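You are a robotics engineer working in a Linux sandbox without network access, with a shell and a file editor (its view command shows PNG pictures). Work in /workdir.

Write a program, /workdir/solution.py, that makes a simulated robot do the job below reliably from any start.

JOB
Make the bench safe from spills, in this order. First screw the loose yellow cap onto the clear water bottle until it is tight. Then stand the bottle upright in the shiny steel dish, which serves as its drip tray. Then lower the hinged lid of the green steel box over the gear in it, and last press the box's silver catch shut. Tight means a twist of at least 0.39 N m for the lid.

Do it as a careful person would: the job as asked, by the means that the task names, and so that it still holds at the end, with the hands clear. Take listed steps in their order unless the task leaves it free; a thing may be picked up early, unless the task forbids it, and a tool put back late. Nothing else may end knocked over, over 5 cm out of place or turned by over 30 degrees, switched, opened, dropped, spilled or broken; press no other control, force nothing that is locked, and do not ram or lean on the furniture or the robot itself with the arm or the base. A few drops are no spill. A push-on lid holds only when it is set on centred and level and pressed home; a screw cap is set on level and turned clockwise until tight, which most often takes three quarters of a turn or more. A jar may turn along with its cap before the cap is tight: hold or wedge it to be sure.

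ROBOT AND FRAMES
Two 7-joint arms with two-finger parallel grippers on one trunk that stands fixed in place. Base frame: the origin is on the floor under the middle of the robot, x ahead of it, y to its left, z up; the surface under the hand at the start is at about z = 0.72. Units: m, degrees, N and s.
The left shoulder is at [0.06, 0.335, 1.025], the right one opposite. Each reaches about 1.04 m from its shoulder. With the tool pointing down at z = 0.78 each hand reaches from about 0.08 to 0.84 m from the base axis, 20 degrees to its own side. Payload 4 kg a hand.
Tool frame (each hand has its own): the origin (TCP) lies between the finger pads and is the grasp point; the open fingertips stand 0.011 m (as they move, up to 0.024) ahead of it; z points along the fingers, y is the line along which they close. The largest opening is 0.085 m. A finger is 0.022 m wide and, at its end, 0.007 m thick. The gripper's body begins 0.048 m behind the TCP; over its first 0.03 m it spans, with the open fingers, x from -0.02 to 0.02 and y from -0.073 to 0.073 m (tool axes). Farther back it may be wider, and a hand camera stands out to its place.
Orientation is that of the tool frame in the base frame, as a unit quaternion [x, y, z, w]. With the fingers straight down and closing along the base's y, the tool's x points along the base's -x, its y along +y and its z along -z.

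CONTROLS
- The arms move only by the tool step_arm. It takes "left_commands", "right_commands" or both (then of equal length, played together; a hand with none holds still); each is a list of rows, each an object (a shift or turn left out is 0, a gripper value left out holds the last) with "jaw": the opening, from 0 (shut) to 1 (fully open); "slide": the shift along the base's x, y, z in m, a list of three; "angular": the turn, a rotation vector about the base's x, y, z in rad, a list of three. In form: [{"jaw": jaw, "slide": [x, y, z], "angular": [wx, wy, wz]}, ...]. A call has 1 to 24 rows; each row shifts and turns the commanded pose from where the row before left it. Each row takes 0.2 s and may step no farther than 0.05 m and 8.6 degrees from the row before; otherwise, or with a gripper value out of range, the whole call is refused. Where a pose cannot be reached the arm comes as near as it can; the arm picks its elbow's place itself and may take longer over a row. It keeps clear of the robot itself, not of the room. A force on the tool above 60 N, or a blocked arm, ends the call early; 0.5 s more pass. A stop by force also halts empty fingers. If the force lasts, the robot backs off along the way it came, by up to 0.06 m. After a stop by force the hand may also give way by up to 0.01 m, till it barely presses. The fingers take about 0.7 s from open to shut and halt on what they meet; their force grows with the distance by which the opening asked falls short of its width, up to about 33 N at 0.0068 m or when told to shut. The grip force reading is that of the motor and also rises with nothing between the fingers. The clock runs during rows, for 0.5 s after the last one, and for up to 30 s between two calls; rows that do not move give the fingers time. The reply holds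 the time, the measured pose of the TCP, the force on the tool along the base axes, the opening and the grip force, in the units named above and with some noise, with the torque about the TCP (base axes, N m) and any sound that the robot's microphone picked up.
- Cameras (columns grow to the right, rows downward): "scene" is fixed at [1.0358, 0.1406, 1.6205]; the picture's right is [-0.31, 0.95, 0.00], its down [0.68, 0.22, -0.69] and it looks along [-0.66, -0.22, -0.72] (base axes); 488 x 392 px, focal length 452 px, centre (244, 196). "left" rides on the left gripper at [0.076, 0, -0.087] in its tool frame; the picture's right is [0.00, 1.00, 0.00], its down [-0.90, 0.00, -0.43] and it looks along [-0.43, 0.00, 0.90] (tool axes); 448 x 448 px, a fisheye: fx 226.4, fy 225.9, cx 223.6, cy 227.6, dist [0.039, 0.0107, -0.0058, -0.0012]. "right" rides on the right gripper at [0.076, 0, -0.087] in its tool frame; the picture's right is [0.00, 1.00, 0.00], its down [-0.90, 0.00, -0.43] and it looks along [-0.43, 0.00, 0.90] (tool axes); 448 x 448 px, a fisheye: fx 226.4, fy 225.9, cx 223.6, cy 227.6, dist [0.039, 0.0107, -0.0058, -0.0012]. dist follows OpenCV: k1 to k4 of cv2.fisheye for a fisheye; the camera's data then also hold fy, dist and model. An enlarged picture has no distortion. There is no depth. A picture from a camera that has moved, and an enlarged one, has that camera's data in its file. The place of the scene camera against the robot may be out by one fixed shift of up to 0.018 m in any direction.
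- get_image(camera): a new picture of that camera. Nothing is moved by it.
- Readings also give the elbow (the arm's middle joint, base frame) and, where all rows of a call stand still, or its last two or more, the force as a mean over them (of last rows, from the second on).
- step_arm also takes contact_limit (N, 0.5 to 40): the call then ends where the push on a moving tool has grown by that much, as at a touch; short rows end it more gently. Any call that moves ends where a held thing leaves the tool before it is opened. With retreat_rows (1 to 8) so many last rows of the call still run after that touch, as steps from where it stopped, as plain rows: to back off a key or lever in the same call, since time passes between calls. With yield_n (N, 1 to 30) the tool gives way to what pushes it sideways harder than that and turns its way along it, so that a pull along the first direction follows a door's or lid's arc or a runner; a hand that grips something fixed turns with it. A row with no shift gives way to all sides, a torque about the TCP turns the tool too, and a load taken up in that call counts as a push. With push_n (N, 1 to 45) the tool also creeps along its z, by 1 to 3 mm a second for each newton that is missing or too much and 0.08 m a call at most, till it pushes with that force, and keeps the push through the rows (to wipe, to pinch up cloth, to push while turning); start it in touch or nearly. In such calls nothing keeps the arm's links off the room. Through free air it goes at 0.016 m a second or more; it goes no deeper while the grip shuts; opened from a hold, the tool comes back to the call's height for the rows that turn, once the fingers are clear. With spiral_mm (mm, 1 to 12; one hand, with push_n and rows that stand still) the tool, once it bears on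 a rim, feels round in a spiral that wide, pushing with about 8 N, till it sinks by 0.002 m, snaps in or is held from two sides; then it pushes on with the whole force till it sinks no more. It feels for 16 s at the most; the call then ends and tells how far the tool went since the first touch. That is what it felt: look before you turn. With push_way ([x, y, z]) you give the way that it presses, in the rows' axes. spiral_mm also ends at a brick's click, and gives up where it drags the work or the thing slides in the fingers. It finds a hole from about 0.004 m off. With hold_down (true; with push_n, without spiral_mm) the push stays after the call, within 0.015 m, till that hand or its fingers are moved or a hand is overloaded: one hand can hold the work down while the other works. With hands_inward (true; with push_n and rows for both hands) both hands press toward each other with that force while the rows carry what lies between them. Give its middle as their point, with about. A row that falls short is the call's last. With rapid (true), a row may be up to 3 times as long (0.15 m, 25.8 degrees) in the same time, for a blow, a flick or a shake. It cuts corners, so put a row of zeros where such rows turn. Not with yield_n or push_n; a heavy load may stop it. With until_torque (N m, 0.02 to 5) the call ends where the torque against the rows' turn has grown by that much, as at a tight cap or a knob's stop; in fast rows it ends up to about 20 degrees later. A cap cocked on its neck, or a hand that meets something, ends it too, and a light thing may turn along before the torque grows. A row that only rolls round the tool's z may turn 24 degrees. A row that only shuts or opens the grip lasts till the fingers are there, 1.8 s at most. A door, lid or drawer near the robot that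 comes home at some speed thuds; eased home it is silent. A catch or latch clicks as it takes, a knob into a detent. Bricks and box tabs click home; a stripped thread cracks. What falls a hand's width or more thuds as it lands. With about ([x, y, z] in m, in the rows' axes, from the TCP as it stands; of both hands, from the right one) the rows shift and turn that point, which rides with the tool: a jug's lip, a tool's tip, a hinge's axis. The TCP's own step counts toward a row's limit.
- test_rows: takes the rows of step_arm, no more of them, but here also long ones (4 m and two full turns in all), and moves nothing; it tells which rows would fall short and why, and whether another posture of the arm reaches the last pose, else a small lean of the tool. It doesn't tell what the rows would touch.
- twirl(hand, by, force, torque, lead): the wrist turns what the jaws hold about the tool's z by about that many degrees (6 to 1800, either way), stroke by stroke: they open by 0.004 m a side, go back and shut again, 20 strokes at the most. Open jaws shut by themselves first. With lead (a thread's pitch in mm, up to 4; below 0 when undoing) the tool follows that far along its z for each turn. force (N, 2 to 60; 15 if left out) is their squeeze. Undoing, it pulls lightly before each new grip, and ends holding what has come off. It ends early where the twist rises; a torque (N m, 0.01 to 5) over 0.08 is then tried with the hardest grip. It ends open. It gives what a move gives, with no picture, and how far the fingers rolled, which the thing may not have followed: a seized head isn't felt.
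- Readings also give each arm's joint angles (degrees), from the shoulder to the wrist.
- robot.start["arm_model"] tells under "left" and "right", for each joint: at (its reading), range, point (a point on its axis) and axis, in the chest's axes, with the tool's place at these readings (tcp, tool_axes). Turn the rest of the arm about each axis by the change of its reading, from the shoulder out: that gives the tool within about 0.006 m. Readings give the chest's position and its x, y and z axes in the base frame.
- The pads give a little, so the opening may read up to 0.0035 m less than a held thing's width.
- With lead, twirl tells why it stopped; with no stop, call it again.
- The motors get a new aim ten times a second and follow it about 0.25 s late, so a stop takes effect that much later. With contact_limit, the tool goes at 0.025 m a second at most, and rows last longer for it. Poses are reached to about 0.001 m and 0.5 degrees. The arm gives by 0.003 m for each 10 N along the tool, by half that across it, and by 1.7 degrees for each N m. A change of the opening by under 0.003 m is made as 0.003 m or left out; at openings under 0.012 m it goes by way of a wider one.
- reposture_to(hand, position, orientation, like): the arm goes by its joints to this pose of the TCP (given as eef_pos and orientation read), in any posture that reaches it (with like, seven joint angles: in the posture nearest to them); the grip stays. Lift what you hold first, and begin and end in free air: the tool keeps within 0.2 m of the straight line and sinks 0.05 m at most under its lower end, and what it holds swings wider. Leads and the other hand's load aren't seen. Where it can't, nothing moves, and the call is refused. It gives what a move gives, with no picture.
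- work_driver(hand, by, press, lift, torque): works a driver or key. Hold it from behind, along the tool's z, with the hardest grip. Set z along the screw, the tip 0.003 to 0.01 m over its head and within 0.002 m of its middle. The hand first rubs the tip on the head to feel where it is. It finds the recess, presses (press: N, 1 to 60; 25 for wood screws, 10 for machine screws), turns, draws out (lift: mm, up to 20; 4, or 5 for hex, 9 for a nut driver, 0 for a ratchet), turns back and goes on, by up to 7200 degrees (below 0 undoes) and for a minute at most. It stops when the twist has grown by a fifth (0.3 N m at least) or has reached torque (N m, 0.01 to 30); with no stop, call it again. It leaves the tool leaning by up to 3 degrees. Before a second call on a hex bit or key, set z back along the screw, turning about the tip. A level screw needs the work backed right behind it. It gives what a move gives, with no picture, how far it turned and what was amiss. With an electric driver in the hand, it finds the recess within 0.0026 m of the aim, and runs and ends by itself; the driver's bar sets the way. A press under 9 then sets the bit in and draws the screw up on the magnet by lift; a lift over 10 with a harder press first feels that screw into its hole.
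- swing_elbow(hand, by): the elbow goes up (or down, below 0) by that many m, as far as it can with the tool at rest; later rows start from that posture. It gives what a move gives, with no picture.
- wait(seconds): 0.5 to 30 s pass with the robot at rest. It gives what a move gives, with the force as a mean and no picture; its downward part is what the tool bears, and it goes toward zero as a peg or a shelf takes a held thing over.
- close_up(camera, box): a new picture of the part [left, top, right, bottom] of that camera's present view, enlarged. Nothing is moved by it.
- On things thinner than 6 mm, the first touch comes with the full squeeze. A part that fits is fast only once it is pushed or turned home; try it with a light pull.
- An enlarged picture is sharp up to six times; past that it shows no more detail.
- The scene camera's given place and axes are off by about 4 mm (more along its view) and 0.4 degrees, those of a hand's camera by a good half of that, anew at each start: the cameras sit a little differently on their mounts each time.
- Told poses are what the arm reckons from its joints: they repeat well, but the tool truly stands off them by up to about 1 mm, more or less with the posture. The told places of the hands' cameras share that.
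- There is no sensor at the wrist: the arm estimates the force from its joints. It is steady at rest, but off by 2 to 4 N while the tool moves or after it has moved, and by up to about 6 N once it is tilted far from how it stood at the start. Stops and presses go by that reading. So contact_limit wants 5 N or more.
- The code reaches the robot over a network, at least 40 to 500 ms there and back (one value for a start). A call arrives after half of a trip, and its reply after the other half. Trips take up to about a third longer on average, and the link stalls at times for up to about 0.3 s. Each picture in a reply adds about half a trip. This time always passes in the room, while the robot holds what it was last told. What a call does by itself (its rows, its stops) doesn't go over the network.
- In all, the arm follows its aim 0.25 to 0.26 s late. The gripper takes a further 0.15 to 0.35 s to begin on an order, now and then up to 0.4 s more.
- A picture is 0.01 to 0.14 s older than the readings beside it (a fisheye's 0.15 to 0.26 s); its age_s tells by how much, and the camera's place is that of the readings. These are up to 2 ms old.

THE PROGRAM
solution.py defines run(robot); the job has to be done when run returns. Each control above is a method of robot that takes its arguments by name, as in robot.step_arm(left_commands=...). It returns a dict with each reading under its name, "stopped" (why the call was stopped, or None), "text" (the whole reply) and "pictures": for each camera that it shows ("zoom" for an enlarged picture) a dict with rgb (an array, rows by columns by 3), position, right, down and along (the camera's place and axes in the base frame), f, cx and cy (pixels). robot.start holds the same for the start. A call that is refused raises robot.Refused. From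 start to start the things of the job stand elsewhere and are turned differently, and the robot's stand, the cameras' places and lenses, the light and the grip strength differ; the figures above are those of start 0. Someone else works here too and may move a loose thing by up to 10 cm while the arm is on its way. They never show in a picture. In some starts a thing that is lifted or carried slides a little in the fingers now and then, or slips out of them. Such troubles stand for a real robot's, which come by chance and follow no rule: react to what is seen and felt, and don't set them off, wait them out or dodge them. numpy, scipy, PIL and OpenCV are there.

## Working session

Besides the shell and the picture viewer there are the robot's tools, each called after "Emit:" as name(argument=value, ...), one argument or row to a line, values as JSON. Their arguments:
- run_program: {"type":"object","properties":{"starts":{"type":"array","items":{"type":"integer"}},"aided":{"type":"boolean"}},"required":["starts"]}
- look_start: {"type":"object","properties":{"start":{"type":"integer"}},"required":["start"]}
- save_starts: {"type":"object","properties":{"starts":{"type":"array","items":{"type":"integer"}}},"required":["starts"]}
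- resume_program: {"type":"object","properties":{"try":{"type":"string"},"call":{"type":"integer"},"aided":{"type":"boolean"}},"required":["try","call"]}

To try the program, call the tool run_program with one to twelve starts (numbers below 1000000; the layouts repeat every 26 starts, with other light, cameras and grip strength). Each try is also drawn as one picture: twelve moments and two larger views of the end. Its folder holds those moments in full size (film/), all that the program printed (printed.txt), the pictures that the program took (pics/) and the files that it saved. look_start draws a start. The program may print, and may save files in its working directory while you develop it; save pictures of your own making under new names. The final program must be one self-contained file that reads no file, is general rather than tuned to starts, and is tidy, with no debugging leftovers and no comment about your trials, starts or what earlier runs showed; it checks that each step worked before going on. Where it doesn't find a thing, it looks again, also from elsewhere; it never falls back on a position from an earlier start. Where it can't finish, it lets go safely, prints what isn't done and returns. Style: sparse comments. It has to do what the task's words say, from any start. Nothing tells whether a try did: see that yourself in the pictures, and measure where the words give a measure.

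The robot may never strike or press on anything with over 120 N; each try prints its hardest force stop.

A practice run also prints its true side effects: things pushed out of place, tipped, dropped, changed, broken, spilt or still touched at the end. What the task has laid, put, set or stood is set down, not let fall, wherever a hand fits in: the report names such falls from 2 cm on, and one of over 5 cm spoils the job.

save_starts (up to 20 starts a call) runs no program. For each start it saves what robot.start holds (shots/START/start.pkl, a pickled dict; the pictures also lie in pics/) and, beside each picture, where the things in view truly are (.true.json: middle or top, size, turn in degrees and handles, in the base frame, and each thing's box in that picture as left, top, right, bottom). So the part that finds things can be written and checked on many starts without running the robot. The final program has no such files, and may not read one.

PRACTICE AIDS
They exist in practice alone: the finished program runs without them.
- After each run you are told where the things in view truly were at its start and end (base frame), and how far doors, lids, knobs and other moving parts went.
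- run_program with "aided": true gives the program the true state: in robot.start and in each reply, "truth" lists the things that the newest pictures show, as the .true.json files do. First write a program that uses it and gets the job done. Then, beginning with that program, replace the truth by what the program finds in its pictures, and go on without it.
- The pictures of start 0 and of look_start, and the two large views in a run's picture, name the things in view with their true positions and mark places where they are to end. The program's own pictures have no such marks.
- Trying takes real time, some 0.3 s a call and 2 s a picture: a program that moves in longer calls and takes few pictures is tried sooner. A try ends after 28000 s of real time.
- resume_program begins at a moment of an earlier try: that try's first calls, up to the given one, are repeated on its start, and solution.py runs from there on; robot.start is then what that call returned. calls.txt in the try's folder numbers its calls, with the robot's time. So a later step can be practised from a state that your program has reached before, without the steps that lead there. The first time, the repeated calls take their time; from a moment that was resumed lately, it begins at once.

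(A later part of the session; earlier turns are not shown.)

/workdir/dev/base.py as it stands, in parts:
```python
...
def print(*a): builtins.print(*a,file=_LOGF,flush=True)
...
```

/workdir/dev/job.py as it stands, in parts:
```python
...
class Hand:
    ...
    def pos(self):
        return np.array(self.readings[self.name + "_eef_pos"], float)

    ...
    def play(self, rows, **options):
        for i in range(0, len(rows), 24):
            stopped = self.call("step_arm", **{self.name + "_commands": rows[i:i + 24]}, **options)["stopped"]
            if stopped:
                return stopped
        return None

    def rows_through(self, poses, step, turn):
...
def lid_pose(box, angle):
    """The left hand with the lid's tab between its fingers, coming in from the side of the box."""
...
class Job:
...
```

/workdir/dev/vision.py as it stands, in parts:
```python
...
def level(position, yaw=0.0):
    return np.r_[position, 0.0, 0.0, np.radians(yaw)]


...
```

```bash
cd /workdir && sed -n 1,430p dev/job.py
```

```text
# ---------------------------------------------------------------- the arms

SHOULDER = {"left": np.array([0.06, 0.335]), "right": np.array([0.06, -0.335])}
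FULL_OPENING = 0.085
TIP_AHEAD = 0.0225
TOUCH_N = 6
# Balls (x, y, z, radius in the tool frame) that fill the half-open hand: fingers, knuckles, body, camera, wrist.
HAND_BALLS = np.array([[0, -0.031, 0.01, 0.013], [0, 0.031, 0.01, 0.013], [0, -0.045, -0.05, 0.025],
                       [0, 0.045, -0.05, 0.025], [0, 0, -0.11, 0.045], [0.072, 0, -0.095, 0.03],
                       [0, 0, -0.2, 0.05], [0, 0, -0.28, 0.06]])
HOLD_PITCH = 30
HOLD_POSTURE = [-45, 58, -25, 100, -45, 50, -42]


class Setback(Exception):
    """A step went wrong in a way that letting go and looking again may mend."""


def tool(yaw, pitch=90):
    """Fingers pointing pitch degrees below the level, toward yaw, with the camera on the near side."""
    return about_z(yaw) * Rot.from_euler("y", pitch - 90, degrees=True) * Rot.from_quat([0, 1, 0, 0])


def heading(rot):
    """The yaw of a tool, counted within the turn that the left wrist can make."""
    y = rot.apply([0, 1, 0])
    return (np.degrees(np.arctan2(-y[0], y[1])) + 45) % 360 - 45


def toward(yaw):
    return about_z(yaw).apply([1.0, 0, 0])


def apart(a, b):
    return np.linalg.norm(np.asarray(a)[..., :2] - np.asarray(b)[..., :2], axis=-1)


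def from_segment(points, a, b):
    points, a, b = np.asarray(points)[..., :2], np.asarray(a)[..., :2], np.asarray(b)[..., :2]
    s = np.clip(np.sum((points - a) * (b - a), -1) / (np.sum((b - a) ** 2, -1) + 1e-12), 0, 1)
    return np.linalg.norm(points - a - s[..., None] * (b - a), axis=-1)


def bearing(v):
    return np.degrees(np.arctan2(v[1], v[0]))


def cells(points):
    index = np.rint((points[..., :2] - GRID[0, 0]) / GRID_STEP).astype(int).clip(0, np.array(GRID.shape[:2]) - 1)
    return index[..., 0], index[..., 1]


def hold_yaw(place):
    """The way to point at the bottle that leaves the right wrist at an easy distance from its shoulder."""
    d = place[:2] - SHOULDER["right"]
    reach, hand, wrist = np.linalg.norm(d), 0.27, 0.5
    cos = np.clip((reach ** 2 + hand ** 2 - wrist ** 2) / (2 * reach * hand), -0.3, np.cos(np.radians(35)))
    return bearing(d) + np.degrees(np.arccos(cos))


class Hand:
    def __init__(self, robot, name, readings):
        self.robot, self.name, self.readings = robot, name, readings
        self.lens_shift = np.zeros(3)

    @property
    def pos(self):
        return np.array(self.readings[self.name + "_eef_pos"], float)

    @property
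    def rot(self):
        return Rot.from_quat(self.readings[self.name + "_orientation"])

    @property
    def width(self):
        return self.readings[self.name + "_width"]

    def call(self, control, **arguments):
        reply = getattr(self.robot, control)(**arguments)
        self.readings.update(reply)
        return reply

    def play(self, rows, **options):
        for i in range(0, len(rows), 24):
            stopped = self.call("step_arm", **{self.name + "_commands": rows[i:i + 24]}, **options)["stopped"]
            if stopped:
                return stopped
        return None

    def rows_through(self, poses, step, turn):
        rows, pos, rot = [], self.pos, self.rot
        for goal, goal_rot in poses:
            yaw, goal_yaw = (heading(rot), heading(goal_rot)) if self.name == "left" else (0, 0)
            base = about_z(-yaw) * rot
            lean = (about_z(-goal_yaw) * goal_rot * base.inv()).as_rotvec()
            angle = np.degrees(np.linalg.norm(lean)) + abs(goal_yaw - yaw)
            n = int(np.ceil(max(1, np.linalg.norm(goal - pos) / step, angle / turn)))
            way = [about_z(yaw + (goal_yaw - yaw) * s) * Rot.from_rotvec(lean * s) * base
                   for s in np.linspace(0, 1, n + 1)]
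            rows += [{"slide": ((goal - pos) / n).tolist(), "angular": (b * a.inv()).as_rotvec().tolist()}
                     for a, b in zip(way, way[1:])]
            pos, rot = goal, goal_rot
        return rows

    def follow(self, poses, step=0.04, turn=8):
        goal, rot = poses[-1]
        for way in (poses, poses[-1:]):
            stopped = self.play(self.rows_through(way, step, turn))
            if stopped:
                raise Setback(f"the {self.name} hand was {stopped}")
            if np.linalg.norm(goal - self.pos) < 0.005 and (rot * self.rot.inv()).magnitude() < 0.06:
                return
        raise Setback(f"the {self.name} hand cannot reach {np.round(goal, 3)}")

    def can_follow(self, poses):
        reply = self.robot.test_rows(**{self.name + "_commands": self.rows_through(poses, 0.3, 30)})
        return "fall short" not in reply["text"]

    def go(self, goal, rot=None, **options):
        self.follow([(np.array(goal, float), self.rot if rot is None else rot)], **options)

    def go_exactly(self, goal, rot, **options):
        for _ in range(3):
            self.go(goal, rot, **options)
            if np.linalg.norm(goal - self.pos) < 0.0006:
                break

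    def rise(self, z, **options):
        if self.pos[2] < z - 0.003:
            self.go(at_height(self.pos, z), **options)

    def withdraw(self, z, rot=None):
        """Rises toward z as far as the arm allows, drawing back a little if it is stretched."""
        out = self.pos[:2] - SHOULDER[self.name]
        goal = at_height(SHOULDER[self.name] + out * min(1.0, 0.6 / np.linalg.norm(out)), z)
        if self.pos[2] < z - 0.003:
            self.play(self.rows_through([(goal, self.rot if rot is None else rot)], 0.04, 8))

    def feel(self, goal, rot=None, step=0.002):
        """Creeps toward the goal; tells whether it touched something on the way."""
        rows = self.rows_through([(np.array(goal, float), self.rot if rot is None else rot)], step, 2)
        return self.play(rows, contact_limit=TOUCH_N) is not None

    def open_to(self, width):
        self.play([{"jaw": min(1.0, width / FULL_OPENING)}])

    def reposture(self, goal, rot, like):
        reply = self.call("reposture_to", hand=self.name, position=[float(v) for v in goal],
                          orientation=rot.as_quat().tolist(), like=like)
        if reply["stopped"]:
            raise Setback(f"the {self.name} arm was {reply['stopped']}")

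    def corrected(self, pic):
        pic = {k: np.asarray(v) if isinstance(v, list) else v for k, v in pic.items()}
        return dict(pic, position=pic["position"] + self.rot.apply(self.lens_shift))

    def look(self):
        return self.corrected(self.robot.get_image(camera=self.name)["pictures"][self.name])

    def zoom(self, pic, place, radius):
        """An enlarged picture of a ball of this radius in the present view."""
        size = pic["rgb"].shape[0]
        half = int(np.clip(pic["f"] * radius / np.linalg.norm(place - pic["position"]), 38, size / 2 - 1))
        u, v = (int(c) for c in np.clip(project(pic, place), half, size - half))
        reply = self.robot.close_up(camera=self.name, box=[u - half, v - half, u + half, v + half])
        return self.corrected(reply["pictures"]["zoom"])


# ---------------------------------------------------------------- the job

LOOKOUT = {"left": ([0.48, 0.25, 1.12], tool(10, 80), [11, 12, 0, 84, 0, 74, 158]),
           "right": ([0.52, -0.38, 1.12], tool(-25, 80), [-5, 15, 0, 82, 0, 75, 160])}
VIEWPOINTS = [("left", *LOOKOUT["left"][:2]), ("right", *LOOKOUT["right"][:2]),
              ("left", [0.50, 0.04, 1.12], tool(-10, 80)), ("right", [0.60, -0.16, 1.12], tool(-5, 78)),
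              ("right", [0.42, -0.20, 1.16], tool(-10, 90)), ("right", [0.66, -0.32, 1.10], tool(-25, 80)),
              ("left", [0.62, 0.08, 1.10], tool(-10, 80)), ("left", [0.42, 0.15, 1.16], tool(0, 90))]
DISH_LOOKOUT = ([0.50, 0.0, 1.16], tool(-22, 76))
CLOSE_ROUNDS = [0.008, 0.004, 0.002, 0.0013]
ALL_ROUNDS = [0.012, 0.008, 0.004, 0.002, 0.002]
LOOSE = [0.008, 0.008, 0.008, 0, 0, 0]
LEFT_REACH, WRIST_REACH = 0.63, 0.7
CAPPING_YAW = 45
TIPPING_YAW, TIPPING_PITCHES = 165, (55, 145)
ALL_YAWS = range(0, 271, 15)
CARRY_Z = 1.0
OVER_RIM = DISH_H + 0.025
TORQUE = 0.6
ATTEMPTS = 12


def lid_pose(box, angle):
    """The left hand with the lid's tab between its fingers, coming in from the side of the box."""
    t, pitch = np.radians([angle, np.interp(angle, [15, 45, LID_OPEN], [35, 42, 80])])
    along, normal = np.array([-np.cos(t), 0, np.sin(t)]), np.array([np.sin(t), 0, np.cos(t)])
    z = np.cos(pitch) * toward(-80) - np.sin(pitch) * UP
    y = unit(normal - z * (normal @ z))
    x = np.cross(y, z)
    corner = TAB_REACH * along + [0, TAB_END, 0]
    tcp = corner + np.interp(angle, [10, 60], [-0.0045, 0]) * x + 0.011 * y - (TIP_AHEAD - 0.014) * z
    return placed(box, tcp), Rot.from_rotvec(box[3:]) * Rot.from_matrix(np.c_[x, y, z])


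def catch_pose(box, angle, z, gap=0.0):
    """Shut fingers beside the catch's tongue when that has turned by angle from open."""
    tcp = [CATCH_X, 0, 0] + 0.018 * toward(angle - 90) - (0.011 + gap) * toward(angle)
    return at_height(placed(box, tcp), z), tool(np.degrees(box[5]) + 90 + angle)


class Job:
    def __init__(self, robot):
        readings = dict(robot.start)
        self.left, self.right = Hand(robot, "left", readings), Hand(robot, "right", readings)
        self.bottle = self.cap = self.dish = self.box = self.bare = self.neck_sight = None
        self.capped = False
        self.holding_bottle = self.bottle_lifted = self.holding_cap = False

    # ------------------------------------------------------------ looking

    def measure_cap(self, hand, pic, guess):
        """The cap near the guess: its middle, the bearing of its axis if it stands on edge, and if it lies right."""
        pic = hand.zoom(pic, guess, 0.04)
        flat = on_plane(pic, guess, TABLE + CAP_H / 2)
        pose, share = fit([pic], yellow, cap_outline, level(flat), LOOSE, ALL_ROUNDS)
        if share > 0.8 and abs(pose[2] - flat[2]) < 0.022:
            return on_plane(pic, pose[:3], flat[2]), None, not looks_hollow(pic, pose[:3])
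        upright = on_plane(pic, guess, TABLE + CAP_R)
        turns = [Rot.from_euler("yz", [90, bearing(pic["position"] - upright) + yaw], degrees=True)
                 for yaw in range(-75, 76, 30)]
        pose, share = max((fit([pic], yellow, cap_outline, np.r_[upright, turn.as_rotvec()],
                               [0.004, 0.008, 0.008, 0.3, 0, 0], ALL_ROUNDS) for turn in turns), key=lambda f: f[1])
        if share > 0.8:
            return on_plane(pic, pose[:3], upright[2]), bearing(Rot.from_rotvec(pose[3:]).apply(UP)), False
        return None, None, False

    def bottle_top(self, foot):
        """Where the bottle shows yellow: its neck ring, or the cap over that."""
        return foot + (RING_Z + CAP_TIGHT * self.capped) * UP

    def measure_top(self, hand, pic, foot, least=0.55):
        top, outline = self.bottle_top(foot), capped_outline if self.capped else ring_outline
        pose, share = fit([hand.zoom(pic, top, 0.04)], yellow, outline, level(top), LOOSE, ALL_ROUNDS)
        return pose[:3] if share > least and abs(pose[2] - top[2]) < 0.022 else None

    def measure_bottle(self, hand, pic, foot):
        """The foot of the upright bottle near this guess, from a picture taken above it."""
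        top = self.measure_top(hand, pic, foot)
        return None if top is None else at_height(on_plane(pic, top, self.bottle_top(foot)[2]), foot[2])

    def bottle_stands(self, play):
        """Whether the right camera, from the side, sees the bottle's top within this play of its place."""
        pic = self.right.look()
        top = self.measure_top(self.right, pic, self.bottle, least=0.35)
        if top is None:
            return False
        off, sight = top - self.bottle_top(self.bottle), unit(top - pic["position"])
        return np.linalg.norm(np.cross(off, sight)) < play and abs(off @ sight) < play + 0.016

    def search_bottle(self, hand, pic):
        for self.capped in (True, False):
            score = cap_score(pic, self.bottle_top(TABLE * UP)[2]) - 0.5 if self.capped else ring_score(pic)
            for guess in peaks(score, TABLE, 0.17):
                foot = self.measure_bottle(hand, pic, guess) if apart(guess, pic["position"]) < 0.5 else None
                if foot is not None:
                    return foot
        return None

    def search_cap(self, hand, pic):
        z = TABLE + CAP_H / 2
        for guess in peaks(cap_score(pic, z), z, 0.3):
            cap = self.measure_cap(hand, pic, guess)[0]
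            if cap is not None:
                return cap
        return None

    def measure_box(self, pics, lid_angle, guess=None):
        guess = search_box(pics, lid_angle) if guess is None else guess
        return fit(pics, olive, box_outline(lid_angle), guess, [0.02, 0.02, 0, 0, 0, 0.1], [0.02, 0.012, 0.007])

    def to_lookout(self, hand):
        hand.withdraw(1.08)
        hand.reposture(*LOOKOUT[hand.name])

    def survey(self):
        """Finds the bottle, the cap, the dish and the box, from as many viewpoints as it takes."""
        if self.holding_bottle:
            raise Setback("the right hand still holds the bottle")
        self.bottle = self.cap = self.dish = self.box = None
        self.bare = np.zeros(GRID.shape[:2], bool)
        for hand in sorted((self.left, self.right), key=lambda h: -abs(h.pos[1])):
            self.to_lookout(hand)
        rims = []
        for name, position, rot in VIEWPOINTS:
            hand, other = (self.left, self.right) if name == "left" else (self.right, self.left)
            if apart(other.pos, position) < 0.33:
                other.go(*LOOKOUT[other.name][:2])
            hand.go(position, rot)
            pic = hand.look()
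            self.bare |= bare_mat(pic)
            rims.append(dish_score(pic))
            if self.bottle is None:
                self.bottle = self.search_bottle(hand, pic)
            if self.cap is None and not self.capped:
                self.cap = self.search_cap(hand, pic)
            if self.box is None and name == "left":
                box, share = self.measure_box([pic], LID_OPEN)
                self.box = box if share > 0.5 else None
            if len(rims) >= 4:
                self.dish = next(iter(peaks(np.sort(rims, 0)[-2:].mean(0), TABLE + DISH_FLOOR, 0.42)), None)
                found = {"bottle": self.bottle, "cap": self.bottle if self.capped else self.cap,
                         "dish": self.dish, "box": self.box}
                missing = [thing for thing, place in found.items() if place is None]
                if not missing:
                    return
        raise Setback("cannot find the " + " or the ".join(missing))

    def from_box(self, points):
        """How far points lie from the box and from the space under its open lid."""
        local = (np.asarray(points)[..., :2] - self.box[:2]) @ about_z(np.degrees(self.box[5])).as_matrix()[:2, :2]
        return np.linalg.norm((np.abs(local - [-0.065, 0]) - [0.11, BOX_HALF]).clip(0), axis=-1)

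    def from_clutter(self):
        """A map of the distance to the nearest thing on the bench other than the bottle and the cap."""
        bare = self.bare | (apart(GRID, self.bottle) < 0.06)
        if self.cap is not None:
            bare |= apart(GRID, self.cap) < 0.03
        bare = cv2.morphologyEx(bare.astype(np.uint8), cv2.MORPH_CLOSE, np.ones((4, 4), np.uint8))
        room = cv2.distanceTransform(bare, cv2.DIST_L2, 5) * GRID_STEP
        return np.minimum.reduce([room, apart(GRID, self.dish) - DISH_R, self.from_box(GRID)])

    # ------------------------------------------------------------ the bottle

    def locate_bottle(self):
        """A close look from above, with the bottle's top in the middle of the picture."""
        right = self.right
        if apart(self.left.pos, self.bottle) < 0.35:
            self.left.go(*LOOKOUT["left"][:2])
        if apart(self.bottle, self.dish) < DISH_R - BOTTLE_R:
            self.bottle = at_height(self.bottle, self.dish[2])
        rot = tool(bearing(self.bottle[:2] - SHOULDER["right"]) - 15, 70)
        right.go(self.bottle_top(self.bottle) - rot.apply([0, 0, 0.1]), rot)
        pic = right.look()
        foot = self.measure_bottle(right, pic, self.bottle)
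        if foot is None:
            raise Setback("the bottle is no longer where it stood")
        self.bottle = foot
        right.withdraw(1.1)

    def grip_bottle(self):
        """Comes in from the side by stages, looking at each whether the bottle still stands there."""
        right = self.right
        yaw = hold_yaw(self.bottle)
        rot = tool(yaw, HOLD_PITCH)
        right.reposture(self.bottle + (GRIP_Z + 0.27) * UP - 0.11 * toward(yaw), rot, HOLD_POSTURE)
        for back, up in ((0.11, 0.16), (0.11, 0.05), (0.075, 0.045), (0.048, 0.045)):
            right.go(self.bottle + (GRIP_Z + up) * UP - back * toward(yaw), rot, step=0.03)
            if not self.bottle_stands(0.009):
                raise Setback("the bottle is no longer where it stood")
        right.go(self.bottle + GRIP_Z * UP, rot, step=0.015)
        self.shut_on_bottle()

    def shut_on_bottle(self):
        right = self.right
        right.open_to(0)
        if not 0.05 < right.width < 0.07:
            raise Setback("the fingers missed the bottle")
        self.holding_bottle = True
        self.bottle = at_height(right.pos, self.bottle[2])
        right.lens_shift += right.rot.inv().apply(self.bottle - self.bottle_in_hand(swing=0)[0])

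    def bottle_in_hand(self, swing=0.12):
        """The foot and the attitude of the held bottle, as its label shows that it now sits in the fingers."""
        right = self.right
        if right.width < 0.05:
            raise Setback("the bottle slipped out of the fingers")
        upright = right.rot * tool(0, HOLD_PITCH).inv()
        pic = right.zoom(right.look(), right.pos - upright.apply(0.045 * UP), 0.06)
        pose, share = max((fit([pic], label, label_outline,
                               np.r_[right.pos - upright.apply(slide * UP), upright.as_rotvec()],
                               [0.004, 0.003, 0.012, swing, swing, 0], [0.018, 0.01, 0.005, 0.002])
                           for slide in (0, 0.02, 0.04)), key=lambda f: f[1])
        if share < 0.55:
            raise Setback("cannot make out the bottle in the fingers")
        return placed(pose, -GRIP_Z * UP), Rot.from_rotvec(pose[3:])

    def upright_at(self, place, foot, attitude):
        """The pose of the right hand that has the held bottle upright with its foot at this place."""
        turn = about_z(hold_yaw(place)) * attitude.inv()
        return place + turn.apply(self.right.pos - foot), turn * self.right.rot

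    def carry_bottle(self, goal):
        """Takes the bottle's foot to the goal by short stages, lifting and righting it anew if it has slid."""
        right, self.bottle_lifted = self.right, True
        for _ in range(20):
            foot, attitude = self.bottle_in_hand()
            if foot[2] < goal[2] - 0.005:
                right.go(right.pos + (goal[2] - foot[2]) * UP, step=0.008)
                continue
            stages = np.ceil(np.linalg.norm(goal - foot) / 0.07)
            place = foot + (goal - foot) / stages
            right.go(*self.upright_at(place, foot, attitude), step=0.012, turn=3)
            if goal[2] < TABLE + DISH_H:
                self.bottle = at_height(place, TABLE)
            if stages == 1:
                return
        raise Setback("the bottle keeps sliding in the fingers")

    def lower_bottle(self, floor):
        """Lowers the bottle till it stands upright on this floor."""
        right = self.right
        for _ in range(3):
            if not right.feel(*self.upright_at(floor + 0.008 * UP, *self.bottle_in_hand()), step=0.005):
                right.feel(*self.upright_at(floor - 0.008 * UP, *self.bottle_in_hand()))
            foot, attitude = self.bottle_in_hand()
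            if attitude.apply(UP)[2] > np.cos(np.radians(4.5)) and abs(foot[2] - floor[2]) < 0.007:
                self.bottle, self.bottle_lifted = floor, False
                return
            right.go(right.pos + 0.012 * UP, step=0.006)
        raise Setback("the bottle does not come to stand upright")

    def work_spot(self):
        """The nearest bare place where the left hand gets at both the neck and the cap, and how high to carry."""
        room = self.from_clutter()
        spots, spot_room = GRID[::5, ::5].reshape(-1, 2), room[::5, ::5].ravel()
        way = self.bottle[:2] + np.linspace(0, 1, 40)[:, None, None] * (spots - self.bottle[:2])
        way_room = room[cells(way)]
        blocked = way_room.min(0) < min(BOTTLE_R + 0.008, way_room[0, 0] - 0.003)
        cost = apart(spots, self.bottle) + 20 * (BOTTLE_R + 0.018 - spot_room).clip(0)
        cost += 20 * ((apart(spots, SHOULDER["left"]) - LEFT_REACH).clip(0) + (0.1 - self.from_box(spots)).clip(0)
```

```bash
cd /workdir && sed -n 431,840p dev/job.py
```

```text
                      + (0.37 - spots[:, 0]).clip(0) + (spots[:, 1] - 0.02).clip(0))
        if not self.capped:
            blocked |= from_segment(self.cap, self.bottle[:2], spots) < BOTTLE_R + CAP_R + 0.01
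            arms = np.array([from_segment(self.cap, p, p - 0.3 * toward(hold_yaw(p))[:2]) for p in spots])
            cost += 20 * (0.13 - arms).clip(0)
        best = np.argmin(cost + 0.15 * blocked)
        return at_height(spots[best], TABLE), OVER_RIM if blocked[best] else 0.015

    def move_to_work_spot(self):
        right = self.right
        spot, lift = self.work_spot()
        if apart(spot, self.bottle) < 0.012:
            return
        self.carry_bottle(spot + lift * UP)
        self.lower_bottle(spot)
        self.release_bottle()
        right.go(spot + GRIP_Z * UP, tool(hold_yaw(spot), HOLD_PITCH), step=0.008, turn=3)
        self.shut_on_bottle()

    def release_bottle(self):
        self.right.open_to(2 * BOTTLE_R + 0.004)
        self.right.open_to(FULL_OPENING)
        self.holding_bottle = False

    def back_off_bottle(self):
        right = self.right
        right.go(right.pos - 0.1 * toward(heading(right.rot)) + 0.04 * UP, step=0.02)

    # ------------------------------------------------------------ the cap

    def measure_neck(self):
        """The middle of the neck ring. Two views half a turn apart also tell how the left camera sits."""
        left, ring, seen = self.left, self.bottle + RING_Z * UP, []
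        for yaw in (CAPPING_YAW + 180, CAPPING_YAW):
            left.go(at_height(self.bottle, CARRY_Z), tool(yaw))
            pic = left.zoom(left.look(), ring, 0.032)
            pose, share = fit([pic], yellow, ring_outline, level(ring), [0.01, 0.01, 0.01, 0, 0, 0],
                              [0.012, *CLOSE_ROUNDS])
            if share < 0.5:
                raise Setback("cannot make out the bottle's neck")
            seen.append((on_plane(pic, pose[:3], ring[2]), left.rot))
        neck = np.mean([p for p, _ in seen], 0)
        left.lens_shift += np.mean([rot.inv().apply(neck - p) for p, rot in seen], 0)
        self.neck_sight = left.rot.inv().apply(neck - pic["position"])
        return neck

    def clearest(self, yaws, pitches, liked):
        """The yaw that keeps the left hand at the cap in reach and clearest of other things, at all these pitches."""
        room = self.from_clutter()
        right_wrist = self.bottle - 0.3 * toward(heading(self.right.rot))
        lid = [placed(self.box, [0.025, s * BOX_HALF, 0]) for s in (-1, 1)]

        def clearance(yaw, pitch):
            balls = self.cap + tool(yaw, pitch).apply(HAND_BALLS[:, :3] - [0, 0, TIP_AHEAD])
            things = [(room[cells(balls)], 0.045), (self.from_box(balls), BOX_H),
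                      (from_segment(balls, *lid) - 0.03, 0.25),
                      (from_segment(balls, self.bottle, right_wrist) - 0.045, 0.26)]
            gaps = [np.maximum(beside, balls[:, 2] - TABLE - height) - HAND_BALLS[:, 3] for beside, height in things]
            spare = WRIST_REACH - apart(balls[-1], SHOULDER["left"])
            return min(np.min(gaps), spare, 0.012) + 0.1 * min(np.min(gaps[1:]), 0.04) - 1e-5 * abs(yaw - liked)

        def in_reach(yaw):
            rot = tool(yaw, pitches[-1])
            way_down = [(at_height(self.cap, z), tool(yaw)) for z in (CARRY_Z, TABLE + 0.08)]
            return self.left.can_follow([*way_down, (self.cap - rot.apply([0, 0, TIP_AHEAD]), rot)])

        ranked = sorted(((min(clearance(yaw, pitch) for pitch in pitches), yaw) for yaw in yaws), reverse=True)
        return next((yaw for gap, yaw in ranked if gap > 0.004 and in_reach(yaw)), ranked[0][1])

    def look_at_cap(self, height, rot):
        left = self.left
        left.go(at_height(self.cap, TABLE + height), rot)
        cap, axis, lies_right = self.measure_cap(left, left.look(), self.cap)
        if cap is None:
            raise Setback("the cap is no longer where it lay")
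        self.cap = cap
        return axis, lies_right

    def shut_on_cap(self):
        self.left.open_to(0)
        if abs(self.left.width - 2 * CAP_R) > 0.004:
            raise Setback("the fingers missed the cap")
        self.holding_cap = True

    def tipping_spot(self):
        cost = apart(GRID, self.cap) + 20 * sum(lack.clip(0) for lack in (
            0.05 - self.from_clutter(), np.abs(apart(GRID, SHOULDER["left"]) - 0.545) - 0.015,
            0.1 - self.from_box(GRID), 0.15 - apart(GRID, self.bottle), GRID[..., 1] - self.box[1],
            0.39 - GRID[..., 0]))
        return GRID[np.unravel_index(cost.argmin(), cost.shape)]

    def tip_cap(self, axis):
        """Turns the cap by a quarter about the line of the grip: from flat onto its edge, or from there down flat."""
        left, flat, start = self.left, axis is None, self.cap
        yaws = ALL_YAWS if flat else [(axis + half + 45) % 360 - 45 for half in (0, 180)]
        first = tool(self.clearest(yaws, TIPPING_PITCHES[:1], TIPPING_YAW), TIPPING_PITCHES[0])
        self.cap = at_height(self.tipping_spot(), TABLE + (CAP_R if flat else CAP_H / 2))
        second = tool(self.clearest(range(105, 211, 15), TIPPING_PITCHES, TIPPING_YAW), TIPPING_PITCHES[1])
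        # The cap is taken just inside the corner of the pads that is lowest while it lies flat.
        hold = [0.011 if flat else -0.011, 0, TIP_AHEAD] + 0.005 * (first if flat else second).inv().apply(UP)
        grip, rest = start - first.apply(hold), self.cap - second.apply(hold)
        left.rise(CARRY_Z)
        left.follow([(at_height(grip, CARRY_Z), tool(heading(first))), (grip + 0.06 * UP, tool(heading(first))),
                     (grip + 0.035 * UP, first)])
        left.feel(grip, first)
        self.shut_on_cap()
        left.go(grip + 0.035 * UP, step=0.01)
        if abs(heading(first) - heading(second)) > 20 or apart(grip, rest) > 0.06:
            left.follow([(grip + 0.07 * UP, tool(heading(first))), (at_height(grip, CARRY_Z), tool(heading(first))),
                         (at_height(rest, CARRY_Z), tool(heading(second))), (rest + 0.07 * UP, tool(heading(second)))],
                        step=0.025)
        left.go(rest + 0.025 * UP, second, turn=6)
        left.feel(rest - 0.008 * UP, second)
        left.open_to(0.04)
        self.holding_cap = False
        left.rise(TABLE + 0.07, step=0.015)
        left.follow([(at_height(self.cap, z), tool(heading(second))) for z in (TABLE + 0.11, CARRY_Z)])
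        self.to_lookout(left)

    def pick_cap(self):
        left = self.left
        for _ in range(6):
            left.open_to(0.052)
            rot = tool(self.clearest(ALL_YAWS, [90], CAPPING_YAW))
            left.go(at_height(self.cap, CARRY_Z), rot)
            self.look_at_cap(0.15, rot)
            axis, lies_right = self.look_at_cap(0.075, rot)
            if lies_right:
                break
            self.tip_cap(axis)
        else:
            raise Setback("cannot turn the cap open side down")
        self.look_at_cap(0.05, rot)
        left.go(at_height(self.cap, TABLE + 0.045), rot)
        if not left.feel(at_height(self.cap, TABLE + 0.012), rot) or left.pos[2] > TABLE + 0.026:
            raise Setback("the fingers did not come down on the bench around the cap")
        left.go(at_height(self.cap, left.pos[2] + 0.004), rot)
        self.shut_on_cap()
        # The cap's known height tells how the camera sits along its line of sight to the neck.
        left.lens_shift += (self.cap_in_hand()[2] - self.cap[2]) * self.neck_sight / self.neck_sight[2]
        left.rise(CARRY_Z, step=0.02)

    def cap_in_hand(self):
        left = self.left
        guess = np.r_[left.pos + left.rot.apply([0, 0, 0.018]), (left.rot * tool(0).inv()).as_rotvec()]
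        pic = left.zoom(left.look(), guess[:3], 0.03)
        pose, share = fit([pic], yellow, cap_outline, guess, [0.006, 0.002, 0.006, 0, 0.2, 0], [0.012, *CLOSE_ROUNDS])
        if share < 0.42 or abs(left.width - 2 * CAP_R) > 0.004:
            raise Setback("the cap is not held as it should be")
        return pose

    def line_up_cap(self, neck):
        """Brings the cap down to just over the neck, level and centred; gives how far it is below the TCP."""
        left = self.left
        for gap in (0.024, 0.014, 0.004):
            cap = self.cap_in_hand()
            turn = about_z(CAPPING_YAW) * Rot.from_rotvec(cap[3:]).inv()
            if turn.magnitude() < 0.04:
                turn = Rot.identity()
            hang = turn.apply(left.pos - cap[:3])
            left.go(neck + (CAP_ON_RIM + gap) * UP + hang, turn * left.rot, step=0.008, turn=4)
        return hang[2]

    def seat_cap(self, neck):
        left = self.left
        half_way = neck[2] + (CAP_SEATED + CAP_ON_RIM) / 2
        for _ in range(3):
            left.go(at_height(neck, CARRY_Z), tool(CAPPING_YAW), step=0.02)
            hang = self.line_up_cap(neck)
            if not left.feel(at_height(left.pos, neck[2] + hang + CAP_SEATED - 0.007)):
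                raise Setback("the cap met no neck")
            if left.pos[2] - hang > half_way:
                left.play([{}] * 3, push_n=8, spiral_mm=4)
            if left.pos[2] - hang < half_way:
                left.open_to(0.047)
                self.holding_cap, self.capped = False, True
                return
            left.go(left.pos + 0.014 * UP, step=0.008)
        raise Setback("the cap does not go onto the neck")

    def cap_on_neck(self, guess):
        left = self.left
        pose, share = fit([left.zoom(left.look(), guess, 0.026)], yellow, cap_top_outline, level(guess),
                          [0.004, 0.004, 0.004, 0, 0, 0], CLOSE_ROUNDS)
        if share < 0.6:
            raise Setback("the cap does not sit on the neck")
        return pose[:3]

    def tighten(self, neck):
        left = self.left
        start = self.cap_on_neck(neck + CAP_SEATED * UP)
        left.go_exactly(at_height(neck, start[2] + 0.0195), tool(CAPPING_YAW), step=0.008)
        for _ in range(3):
            reply = left.call("twirl", hand="left", by=540, force=20, torque=TORQUE, lead=3)
            if "rose to the torque" in reply["text"]:
                break
        else:
            raise Setback(f"the cap does not tighten: {reply['stopped']}")
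        left.open_to(0.047)
        left.go(at_height(neck, start[2] + 0.0195), tool(CAPPING_YAW))
        end = self.cap_on_neck(neck + CAP_TIGHT * UP)
        if start[2] - end[2] < 0.0015 and end[2] - neck[2] > CAP_TIGHT + 0.001:
            raise Setback("the cap binds before it is down")
        left.open_to(FULL_OPENING)
        left.rise(1.08)

    # ------------------------------------------------------------ the four steps

    def screw_cap_on(self):
        self.survey()
        self.locate_bottle()
        self.grip_bottle()
        self.move_to_work_spot()
        if self.capped:
            neck = self.bottle + RING_Z * UP
            self.left.open_to(0.047)
            self.left.go(at_height(neck, CARRY_Z), tool(CAPPING_YAW))
            neck = at_height(self.cap_on_neck(neck + CAP_SEATED * UP), neck[2])
        else:
            neck = self.measure_neck()
            self.pick_cap()
            self.seat_cap(neck)
        self.tighten(neck)

    def stand_in_dish(self):
        left, right = self.left, self.right
        if not self.holding_bottle:
            self.survey()
            self.locate_bottle()
            if apart(self.bottle, self.dish) < 0.022:
                return
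            self.grip_bottle()
        left.go(*DISH_LOOKOUT)
        for _ in range(4):
            self.carry_bottle(at_height(self.dish, TABLE + OVER_RIM))
            score = sum(dish_score(hand.look()) for hand in (left, right))
            seen = peaks(score, self.dish[2], 0.48, near=self.dish)
            if not seen:
                raise Setback("cannot see the dish under the bottle")
            moved, self.dish = apart(seen[0], self.dish), seen[0]
            if moved < 0.012:
                break
        self.lower_bottle(self.dish)
        self.release_bottle()
        self.back_off_bottle()
        stands = self.bottle_stands(0.015)
        right.withdraw(1.05)
        if not stands:
            raise Setback("the bottle does not stand upright in the dish")

    def view_box(self):
        """Looks at the box from above; gives whether its lid is down."""
        left, pics = self.left, []
        left.rise(1.03)
        middle = at_height(placed(self.box, [-BOX_DEPTH / 2, 0, 0]), 1.03)
        for yaw in sorted((90, 270), key=lambda yaw: abs(yaw - heading(left.rot))):
            left.go(middle + 0.076 * toward(yaw), tool(yaw))
            pics.append(left.look())
        fits = {angle: self.measure_box(pics, angle) for angle in (0, LID_OPEN)}
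        covered = {angle: self.lid_cover(pics, box, angle) * share for angle, (box, share) in fits.items()}
        angle = max(covered, key=covered.get)
        if covered[angle] < 0.4:
            raise Setback("cannot make out the box")
        self.box = fits[angle][0]
        return angle == 0

    @staticmethod
    def lid_cover(pics, box, angle):
        """The share of the lid's face that looks olive, were it at this angle."""
        reach, across = np.mgrid[0.02:0.15:0.01, -0.1:0.101:0.01].reshape(2, -1)
        t = np.radians(angle)
        points = placed(box, np.c_[-reach * np.cos(t), across, reach * np.sin(t)])
        return np.mean([sample(olive(pic), project(pic, points)[None]) > 0.3 for pic in pics])

    def check_box_in_place(self, lid_angle):
        box, share = self.measure_box([self.left.look()], lid_angle, self.box)
        if share < 0.3 or apart(box, self.box) > 0.014:
            raise Setback("the box is no longer where it stood")

    def lower_lid(self):
        left = self.left
        left.open_to(0.043)
        if self.view_box():
            return
        tcp, rot = lid_pose(self.box, LID_OPEN)
        around_tab = tcp - rot.apply([0, 0.01, 0])
        left.go(around_tab - rot.apply([0, 0, 0.06]), rot)
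        self.check_box_in_place(LID_OPEN)
        if left.feel(around_tab, rot):
            raise Setback("the fingers met the lid's edge")
        left.open_to(0.022)
        for angles in (np.arange(LID_OPEN, 17, -3), np.arange(16.5, 3.5, -1), np.linspace(3.5, -1.1, 24)):
            left.follow([lid_pose(self.box, a) for a in angles], step=0.01)
        left.open_to(0.043)
        left.go(left.pos - 0.03 * toward(np.degrees(self.box[5])), step=0.01)
        if not self.view_box():
            raise Setback("the lid is still up")

    def catch_is_shut(self, play):
        left = self.left
        yaw = np.degrees(self.box[5])
        pivot = placed(self.box, [CATCH_X, 0, 0.007])
        left.go(pivot + 0.085 * UP, tool(yaw + 180))
        pose, share = fit([left.zoom(left.look(), pivot, 0.03)], not_olive, tongue_outline, level(pivot, yaw),
                          [0.003, 0.003, 0, 0, 0, 0.3], [0.005, 0.003, 0.002, 0.0015])
        return share > 0.7 and abs(np.degrees(pose[5]) - yaw) < play

    def shut_catch(self):
        left = self.left
        if left.width > 0.06 and not self.view_box():
            raise Setback("the lid is up")
        left.open_to(0)
        on_lid = placed(self.box, [CATCH_X + 0.02, -0.035, 0.003]) + 0.0244 * UP
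        left.go(on_lid + 0.08 * UP, catch_pose(self.box, 0, 0)[1])
        self.check_box_in_place(0)
        left.go(on_lid + 0.012 * UP)
        if not left.feel(on_lid - 0.012 * UP) or abs(left.pos[2] - on_lid[2]) > 0.005:
            raise Setback("the lid does not lie flat on the box")
        z = left.pos[2] + 0.0012
        for end, play in ((93, 2), (97, 2.5), (102, 5)):
            left.rise(z + 0.03)
            tcp, rot = catch_pose(self.box, 0, z, gap=0.009)
            left.go(tcp + 0.03 * UP, rot)
            if left.feel(tcp, rot):
                raise Setback("the fingers met the catch from above")
            sweep = [catch_pose(self.box, a, z) for a in np.linspace(0, end, 25)]
            left.play(left.rows_through(sweep, 0.003, 8), contact_limit=8)
            left.rise(z + 0.04, step=0.008)
            if self.catch_is_shut(play):
                left.rise(1.05)
                return
        raise Setback("the catch is not shut")

    # ------------------------------------------------------------ letting go

    def free_left(self):
        """Sets the cap back down if it is held, and takes the left hand clear."""
        left = self.left
        if self.holding_cap and left.width > 0.008:
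            if apart(left.pos, self.cap) > 0.04:
                left.rise(CARRY_Z)
                left.go(at_height(self.cap, CARRY_Z), tool(self.clearest(ALL_YAWS, [90], CAPPING_YAW)), step=0.02)
            left.go(at_height(left.pos, min(left.pos[2], TABLE + 0.06)), step=0.02)
            left.feel(at_height(left.pos, TABLE + 0.005))
        self.holding_cap = False
        if left.pos[2] < 1.02:
            left.open_to(max(left.width, 0.047))
            left.play(left.rows_through([(left.pos - left.rot.apply([0, 0, 0.06]), left.rot)], 0.015, 8))
        left.withdraw(1.08, tool(heading(left.rot), 85))
        left.open_to(FULL_OPENING)

    def put_bottle_back(self):
        """Stands a bottle that is being carried where it last stood."""
        if self.bottle_lifted and self.right.width > 0.05:
            if apart(self.right.pos, self.bottle) > 0.02:
                self.carry_bottle(at_height(self.bottle, TABLE + OVER_RIM))
            self.lower_bottle(self.bottle)

    def free_right(self):
        """Takes the right hand clear; a bottle that still hangs in it is first let down by touch."""
        right = self.right
        if self.holding_bottle and right.width > 0.015:
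            if self.bottle_lifted:
                right.feel(at_height(right.pos, TABLE + GRIP_Z - 0.01))
            by_the_neck = right.width < 0.05
            self.release_bottle()
            if by_the_neck:
                # The neck's ring may rest on the palm: sink under it, and let the bottle right itself.
                back = -toward(heading(right.rot))
                right.feel(right.pos + 0.006 * back - 0.012 * UP)
                right.go(right.pos + 0.07 * back, step=0.004)
        self.holding_bottle = self.bottle_lifted = False
        if right.pos[2] < 0.98:
            right.open_to(FULL_OPENING)
            self.back_off_bottle()
        right.withdraw(1.08)


def attempt(robot, what, action):
    try:
        action()
        return True
    except (Setback, robot.Refused) as trouble:
        print(f"Trying to {what}: {trouble}")
        return False


def run(robot):
    job = Job(robot)
    steps = [("screw the cap on", job.screw_cap_on), ("stand the bottle in the dish", job.stand_in_dish),
             ("lower the box's lid", job.lower_lid), ("press the catch shut", job.shut_catch)]
    for number, (what, step) in enumerate(steps):
        for _ in range(ATTEMPTS):
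            if attempt(robot, what, step):
                break
            attempt(robot, "take the left hand clear", job.free_left)
            attempt(robot, "put the bottle back", job.put_bottle_back)
            attempt(robot, "take the right hand clear", job.free_right)
        else:
            print("Not done: " + "; ".join(name for name, _ in steps[number:]))
            return
    print("Done: the bottle is capped and in its dish, the box is shut and latched.")
```

```bash
cd /workdir && cat dev/probe1.py && cat dev/logger.py && cat dev/sum.py && ls runs | tail -30 && sed -n 140,165p runs/039_start151/calls.txt | cut -c1-220
```

```text
def run(robot):
    job = Job(robot); left = job.left
    job.box = level([0.5225, 0.249, 0.79], 0.1)
    def show(tag):
        T = {t["name"]: t for t in robot.get_image(camera="left")["truth"]}
        print(tag, left.pos.round(4), T["battery box lid"].get("now"), [l for l in left.readings["text"].split("\n") if "heard" in l])
    show("start")
    for a in np.arange(3.5, -1.2, -0.5):
        left.follow([lid_pose(job.box, b) for b in np.linspace(a + 0.4, a, 3)], step=0.01)
        show(round(a, 1))


import pickle, sys, traceback
_run, _fit, _LOG, _F = run, fit, [], open('dev.txt','w')
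def _say(*a): print(*a,file=_F,flush=True)
_Q=[]
def _where():
    f=sys._getframe(); names=[]
    while f:
        if type(f.f_locals.get('self')).__name__=='Job': names.append(f.f_code.co_name)
        f=f.f_back
    return '/'.join(names[::-1][1:] or names)
def fit(pics,feature,outline,start,sigma,reaches,**k):
    p,q=_fit(pics,feature,outline,start,sigma,reaches,**k)
    global _Q; _Q=(_Q+[q])[-3:]
    if feature is not label: _say('FIT',_where(),len(_LOG)-1,feature.__name__,np.round(p[:3],4),'d',np.round((p[:3]-start[:3])*1000,1),'rot',np.round(np.degrees((Rot.from_rotvec(start[3:]).inv()*Rot.from_rotvec(p[3:])).as_rotvec()),1),'q %.2f'%q)
    return p,q
_bih=Job.bottle_in_hand
def _bottle_in_hand(self,**k):
    try: f,a=_bih(self,**k)
    except Setback: _say('SEAT 99/0/0/%.2f'%max(_Q),len(_LOG)-1); raise
    up=self.right.rot*tool(0,HOLD_PITCH).inv(); r=np.degrees((up.inv()*a).as_rotvec())
    _say('SEAT %.0f/%.0f/%.0f/%.2f'%((a.inv().apply(self.right.pos-f)[2]-GRIP_Z)*1000,r[1],r[0],max(_Q)),len(_LOG)-1,np.round(f,4),'tilt %.1f'%np.degrees(np.arccos(a.apply(UP)[2])))
    return f,a
Job.bottle_in_hand=_bottle_in_hand
class _Proxy:
    def __init__(s,r): s.r=r; s.start=r.start; s.Refused=r.Refused; s.last=r.start; s.T={}; s.shown={}; s.n=0; s.tr(r.start)
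    def tr(s,o):
        T={t['name']:t for t in o.get('truth') or []}; s.T.update(T)
        for n,t in T.items():
            if n in('water bottle','lid','steel parts dish','green steel battery box','battery box lid','battery box catch'):
                v=np.r_[np.array(t['centre'])*1000,t.get('tilt',t.get('now'))]
                if n not in s.shown or np.abs(v-s.shown[n]).max()>1.2: s.shown[n]=v; _say('TRUE',n,v.round(1).tolist())
        return list(T)
    def __getattr__(s,name):
        def f(**k):
            s.n+=1
            try: o=getattr(s.r,name)(**k)
            except s.Refused as e: _say('REFUSED',s.n,name,e); raise
            if name=='test_rows': _say('TEST',s.n,_where(),o['text'][:120])
            elif 'left_eef_pos' in o:
                s.last=o; h=k.get('hand') or ('left' if 'left_commands' in k else 'right')
                ex=[l for l in o['text'].split('\n') if not l.startswith(('t:','left_','right_','chest','truth')) and 'joints allow' not in l]
                _say('CALL',s.n,_where(),name,h,'t',o['t'],o[h+'_eef_pos'],'w',o[h+'_width'],'F',o[h+'_ft_force'],'j',np.round(o[h+'_joint angles']).astype(int).tolist(),('EXTRA %s'%ex) if ex else '')
            else:
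                fresh=s.tr(o); c=k['camera']
                _LOG.append(dict(tag=_where()+('_zoom' if name=='close_up' else ''),cam=c,pic=o['pictures']['zoom' if name=='close_up' else c],truth=dict(s.T),fresh=fresh,pose=(s.last[c+'_eef_pos'],s.last[c+'_orientation']) if c!='scene' else None,t=s.last['t'],call=s.n))
            return o
        return f
def run(robot):
    import builtins
    globals()['print']=lambda *a,**k:(builtins.print(*a,**k),None if k else builtins.print('PRINT',*a,file=_F,flush=True))
    try: _run(_Proxy(robot))
    finally: pickle.dump(_LOG,open('log.pkl','wb'))
import sys,re,glob
import numpy as np
for d in sys.argv[1:]:
    T=open(d+'/dev.txt').read().split('\n')
    seat=[re.search(r'\[(.*?)\]',l).group(1).split(', ')[2]+('s' if 'first touch' in l else '') for l in T if re.match(r'CALL \d+ seat_cap step_arm.*EXTRA',l)]
    tw=[(re.search(r'rolled: (\d+)',l[l.index('EXTRA'):]) or [0,'?'])[1]+('T' if 'rose to the torque' in l else '!') for l in T if l.startswith('CALL') and ' twirl ' in l]
    on=['%s'%re.search(r'yellow \[(.*?)\]',l).group(1).split()[2] for l in T if l.startswith('FIT') and 'cap_on_neck' in l]
    sl=[l.split()[1] for l in T if l.startswith('SEAT')]
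    sl=[x for i,x in enumerate(sl) if max(abs(float(v)) for v in x.split('/')[:3])>3.4 or float(x.split('/')[3])<0.7]
    heard=[l.split()[2]+':'+re.search(r"heard: ([^']*)",l).group(1) for l in T if l.startswith('CALL') and 'heard' in l]
    print(d[5:],'seat',seat,'twirl',tw,'capz',on,'slide',sl,'heard',heard,'refused',sum(l.startswith('REFUSED') for l in T))
030_start138
030_start139
030_start140
030_start141
030_start142
030_start143
030_start144
030_start145
030_start146
031_start123
032_start123
033_start123
034_start123
035_start145
036_start123
037_start145
038_start145
039_start103
039_start105
039_start111
039_start123
039_start145
039_start147
039_start148
039_start149
039_start150
039_start151
039_start17
039_start26
040_start151
140 191.2 s step_arm
141 191.2 s get_image
142 196.4 s step_arm
143 196.5 s get_image
144 199.0 s step_arm
145 199.1 s get_image
146 204.5 s step_arm
147 206.4 s step_arm
148 207.6 s step_arm
149 213.0 s step_arm
150 214.9 s step_arm
151 218.1 s step_arm
152 223.5 s step_arm
153 224.7 s step_arm
154 225.8 s step_arm
155 227.6 s step_arm
156 231.8 s step_arm
157 231.9 s get_image
158 237.1 s step_arm
159 237.1 s get_image
160 239.2 s step_arm
161 240.8 s step_arm
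162 240.9 s get_image
163 241.9 s step_arm
164 244.3 s step_arm
165 245.1 s step_arm
```

```bash
cd /workdir && cat > dev/probe2.py <<'EOF'

def run(robot):
    job = Job(robot); left = job.left
    job.box = level([0.5225, 0.249, 0.79], 0.1)
    poses = [lid_pose(job.box, a) for a in np.linspace(3.5, -1.1, 72)]
    rows = left.rows_through(poses, 0.01, 8)
    for i in range(0, len(rows), 24):
        left.play(rows[i:i+24])
        T = {t["name"]: t for t in robot.get_image(camera="left")["truth"]}
        print(i, left.pos.round(4), T["battery box lid"].get("now"), [l for l in left.readings["text"].split("\n") if "heard" in l])
EOF
cat dev/vision.py dev/job.py dev/probe2.py > solution.py; grep -n "heard" runs/039_start151/dev.txt runs/039_start103/dev.txt | cut -c1-330; grep -n "CALL 15[0-3] " runs/039_start151/dev.txt | cut -c1-250
```

```text
runs/039_start151/dev.txt:114:CALL 152 lower_lid step_arm left t 223.5 [0.3426, 0.3321, 0.8019] w 0.0224 F [0.5, 0.6, -2.3] j [-48, 50, -2, 125, -50, 56, 86] EXTRA ['heard: thud']
runs/039_start103/dev.txt:69:CALL 95 pick_cap step_arm left t 118.5 [0.4683, -0.0501, 0.9237] w 0.0173 F [-1.0, 0.1, 0.1] j [35, 40, -15, 72, 10, 68, 115] EXTRA ['heard: thud', 'stopped in row 10 (left hand): the held thing left the tool; the commanded pose is now the measured one']
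runs/039_start103/dev.txt:178:CALL 234 lower_lid step_arm left t 358.1 [0.3911, 0.2819, 0.8015] w 0.0223 F [0.4, -0.3, -0.3] j [-34, 51, 2, 125, -63, 58, 87] EXTRA ['heard: thud']
112:CALL 150 lower_lid step_arm left t 214.9 [0.3564, 0.3327, 0.859] w 0.0224 F [0.8, 1.3, -2.5] j [-42, 41, 4, 125, -50, 65, 58] 
113:CALL 151 lower_lid step_arm left t 218.1 [0.3438, 0.3327, 0.8169] w 0.0224 F [1.3, 2.0, -4.1] j [-47, 48, 0, 126, -50, 59, 79] 
114:CALL 152 lower_lid step_arm left t 223.5 [0.3426, 0.3321, 0.8019] w 0.0224 F [0.5, 0.6, -2.3] j [-48, 50, -2, 125, -50, 56, 86] EXTRA ['heard: thud']
115:CALL 153 lower_lid step_arm left t 224.7 [0.3425, 0.3322, 0.8019] w 0.0432 F [0.6, 0.5, -2.2] j [-48, 50, -2, 125, -50, 56, 86] 
```

Emit:
resume_program(
  try="039_start151",
  call=151,
  aided=true,
)

```text
start 151: the program ran to its end; ended at 235 s after 6 calls; force stops 0; side effects: none; picture: runs/041_start151/film.png
truly, at the start (base frame, m): water bottle middle [0.686, -0.154, 0.826], turned -11.0 degrees; steel parts dish middle [0.477, -0.236, 0.741], turned -67.0 degrees; battery box lid middle [0.546, 0.251, 0.87], turned to 105.0 degrees (shut 0.0, open 105.0); battery box catch middle [0.353, 0.246, 0.799], turned to 90.0 degrees (shut 0.0, open 90.0); dual charger current roller middle [0.452, 0.262, 0.754], turned to -0.0 degrees (shut 0.0, open 360.0); green steel battery box middle [0.434, 0.25, 0.757], turned -90.0 degrees; kitchen scale middle [0.38, -0.6, 0.729], turned -90.0 degrees; power bank middle [0.442, 0.19, 0.731], turned -90.0 degrees; black dual charger middle [0.438, 0.3, 0.739], turned -90.0 degrees; pliers middle [0.567, -0.632, 0.728], turned -85.0 degrees; kitchen scale tare button middle [0.294, -0.655, 0.739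], slid to -0.0 (shut 0.0, open 0.002); blue flight battery middle [0.601, 0.228, 0.733], turned 3.0 degrees; green flight battery middle [0.601, 0.162, 0.733], turned -2.0 degrees; cross screwdriver middle [0.655, -0.58, 0.735], turned -92.0 degrees
truly, at the end (base frame, m): water bottle middle [0.476, -0.233, 0.84], turned 28.0 degrees; steel parts dish middle [0.477, -0.236, 0.741], turned -67.0 degrees; battery box lid middle [0.439, 0.251, 0.792], turned to -0.0 degrees (shut 0.0, open 105.0); battery box catch middle [0.354, 0.246, 0.799], turned to 90.0 degrees (shut 0.0, open 90.0); green steel battery box middle [0.435, 0.25, 0.757], turned -90.0 degrees; lid middle [0.476, -0.233, 0.944], turned 23.0 degrees; sponge middle [0.585, 0.35, 0.736]; mug middle [0.585, 0.46, 0.767], turned 30.0 degrees; blue flight battery middle [0.601, 0.228, 0.733], turned 3.0 degrees; green flight battery middle [0.601, 0.162, 0.733], turned -2.0 degrees; orange flight battery middle [0.601, 0.098, 0.733], turned 1.0 degrees; blue battery lead middle [0.673, 0.238, 0.728]; green battery lead middle [0.674, 0.166, 0.728]; hex key middle [0.6, -0.48, 0.722], turned 0.0 degrees; purple flight battery middle [0.601, 0.032, 0.733], turned -4.0 degrees; power supply lead middle [0.731, 0.448, 0.724]
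truly, parts that move: battery box lid turns from 0 (shut) to 105 (open) degrees: 105 at the start, -0 to 105 on the way, -0 at the end; battery box catch turns from 0 (shut) to 90 (open) degrees: 90 at the start, 90 to 90 on the way, 90 at the end; dual charger current roller turns from 0 (shut) to 360 (open) degrees: -0 at the start, -0 to -0 on the way, -0 at the end; kitchen scale tare button slides from 0 (shut) to 2 (open) mm: -0 at the start, -0 to -0 on the way, -0 at the end; dual charger left socket slides from 0 (shut) to 0 (open) mm: -0 at the start, -0 to -0 on the way, -0 at the end
0 [0.3437 0.3324 0.8106] 2.3 []
24 [0.3442 0.3326 0.8055] 0.7 []
48 [0.3445 0.332  0.8009] -0.0 []
```

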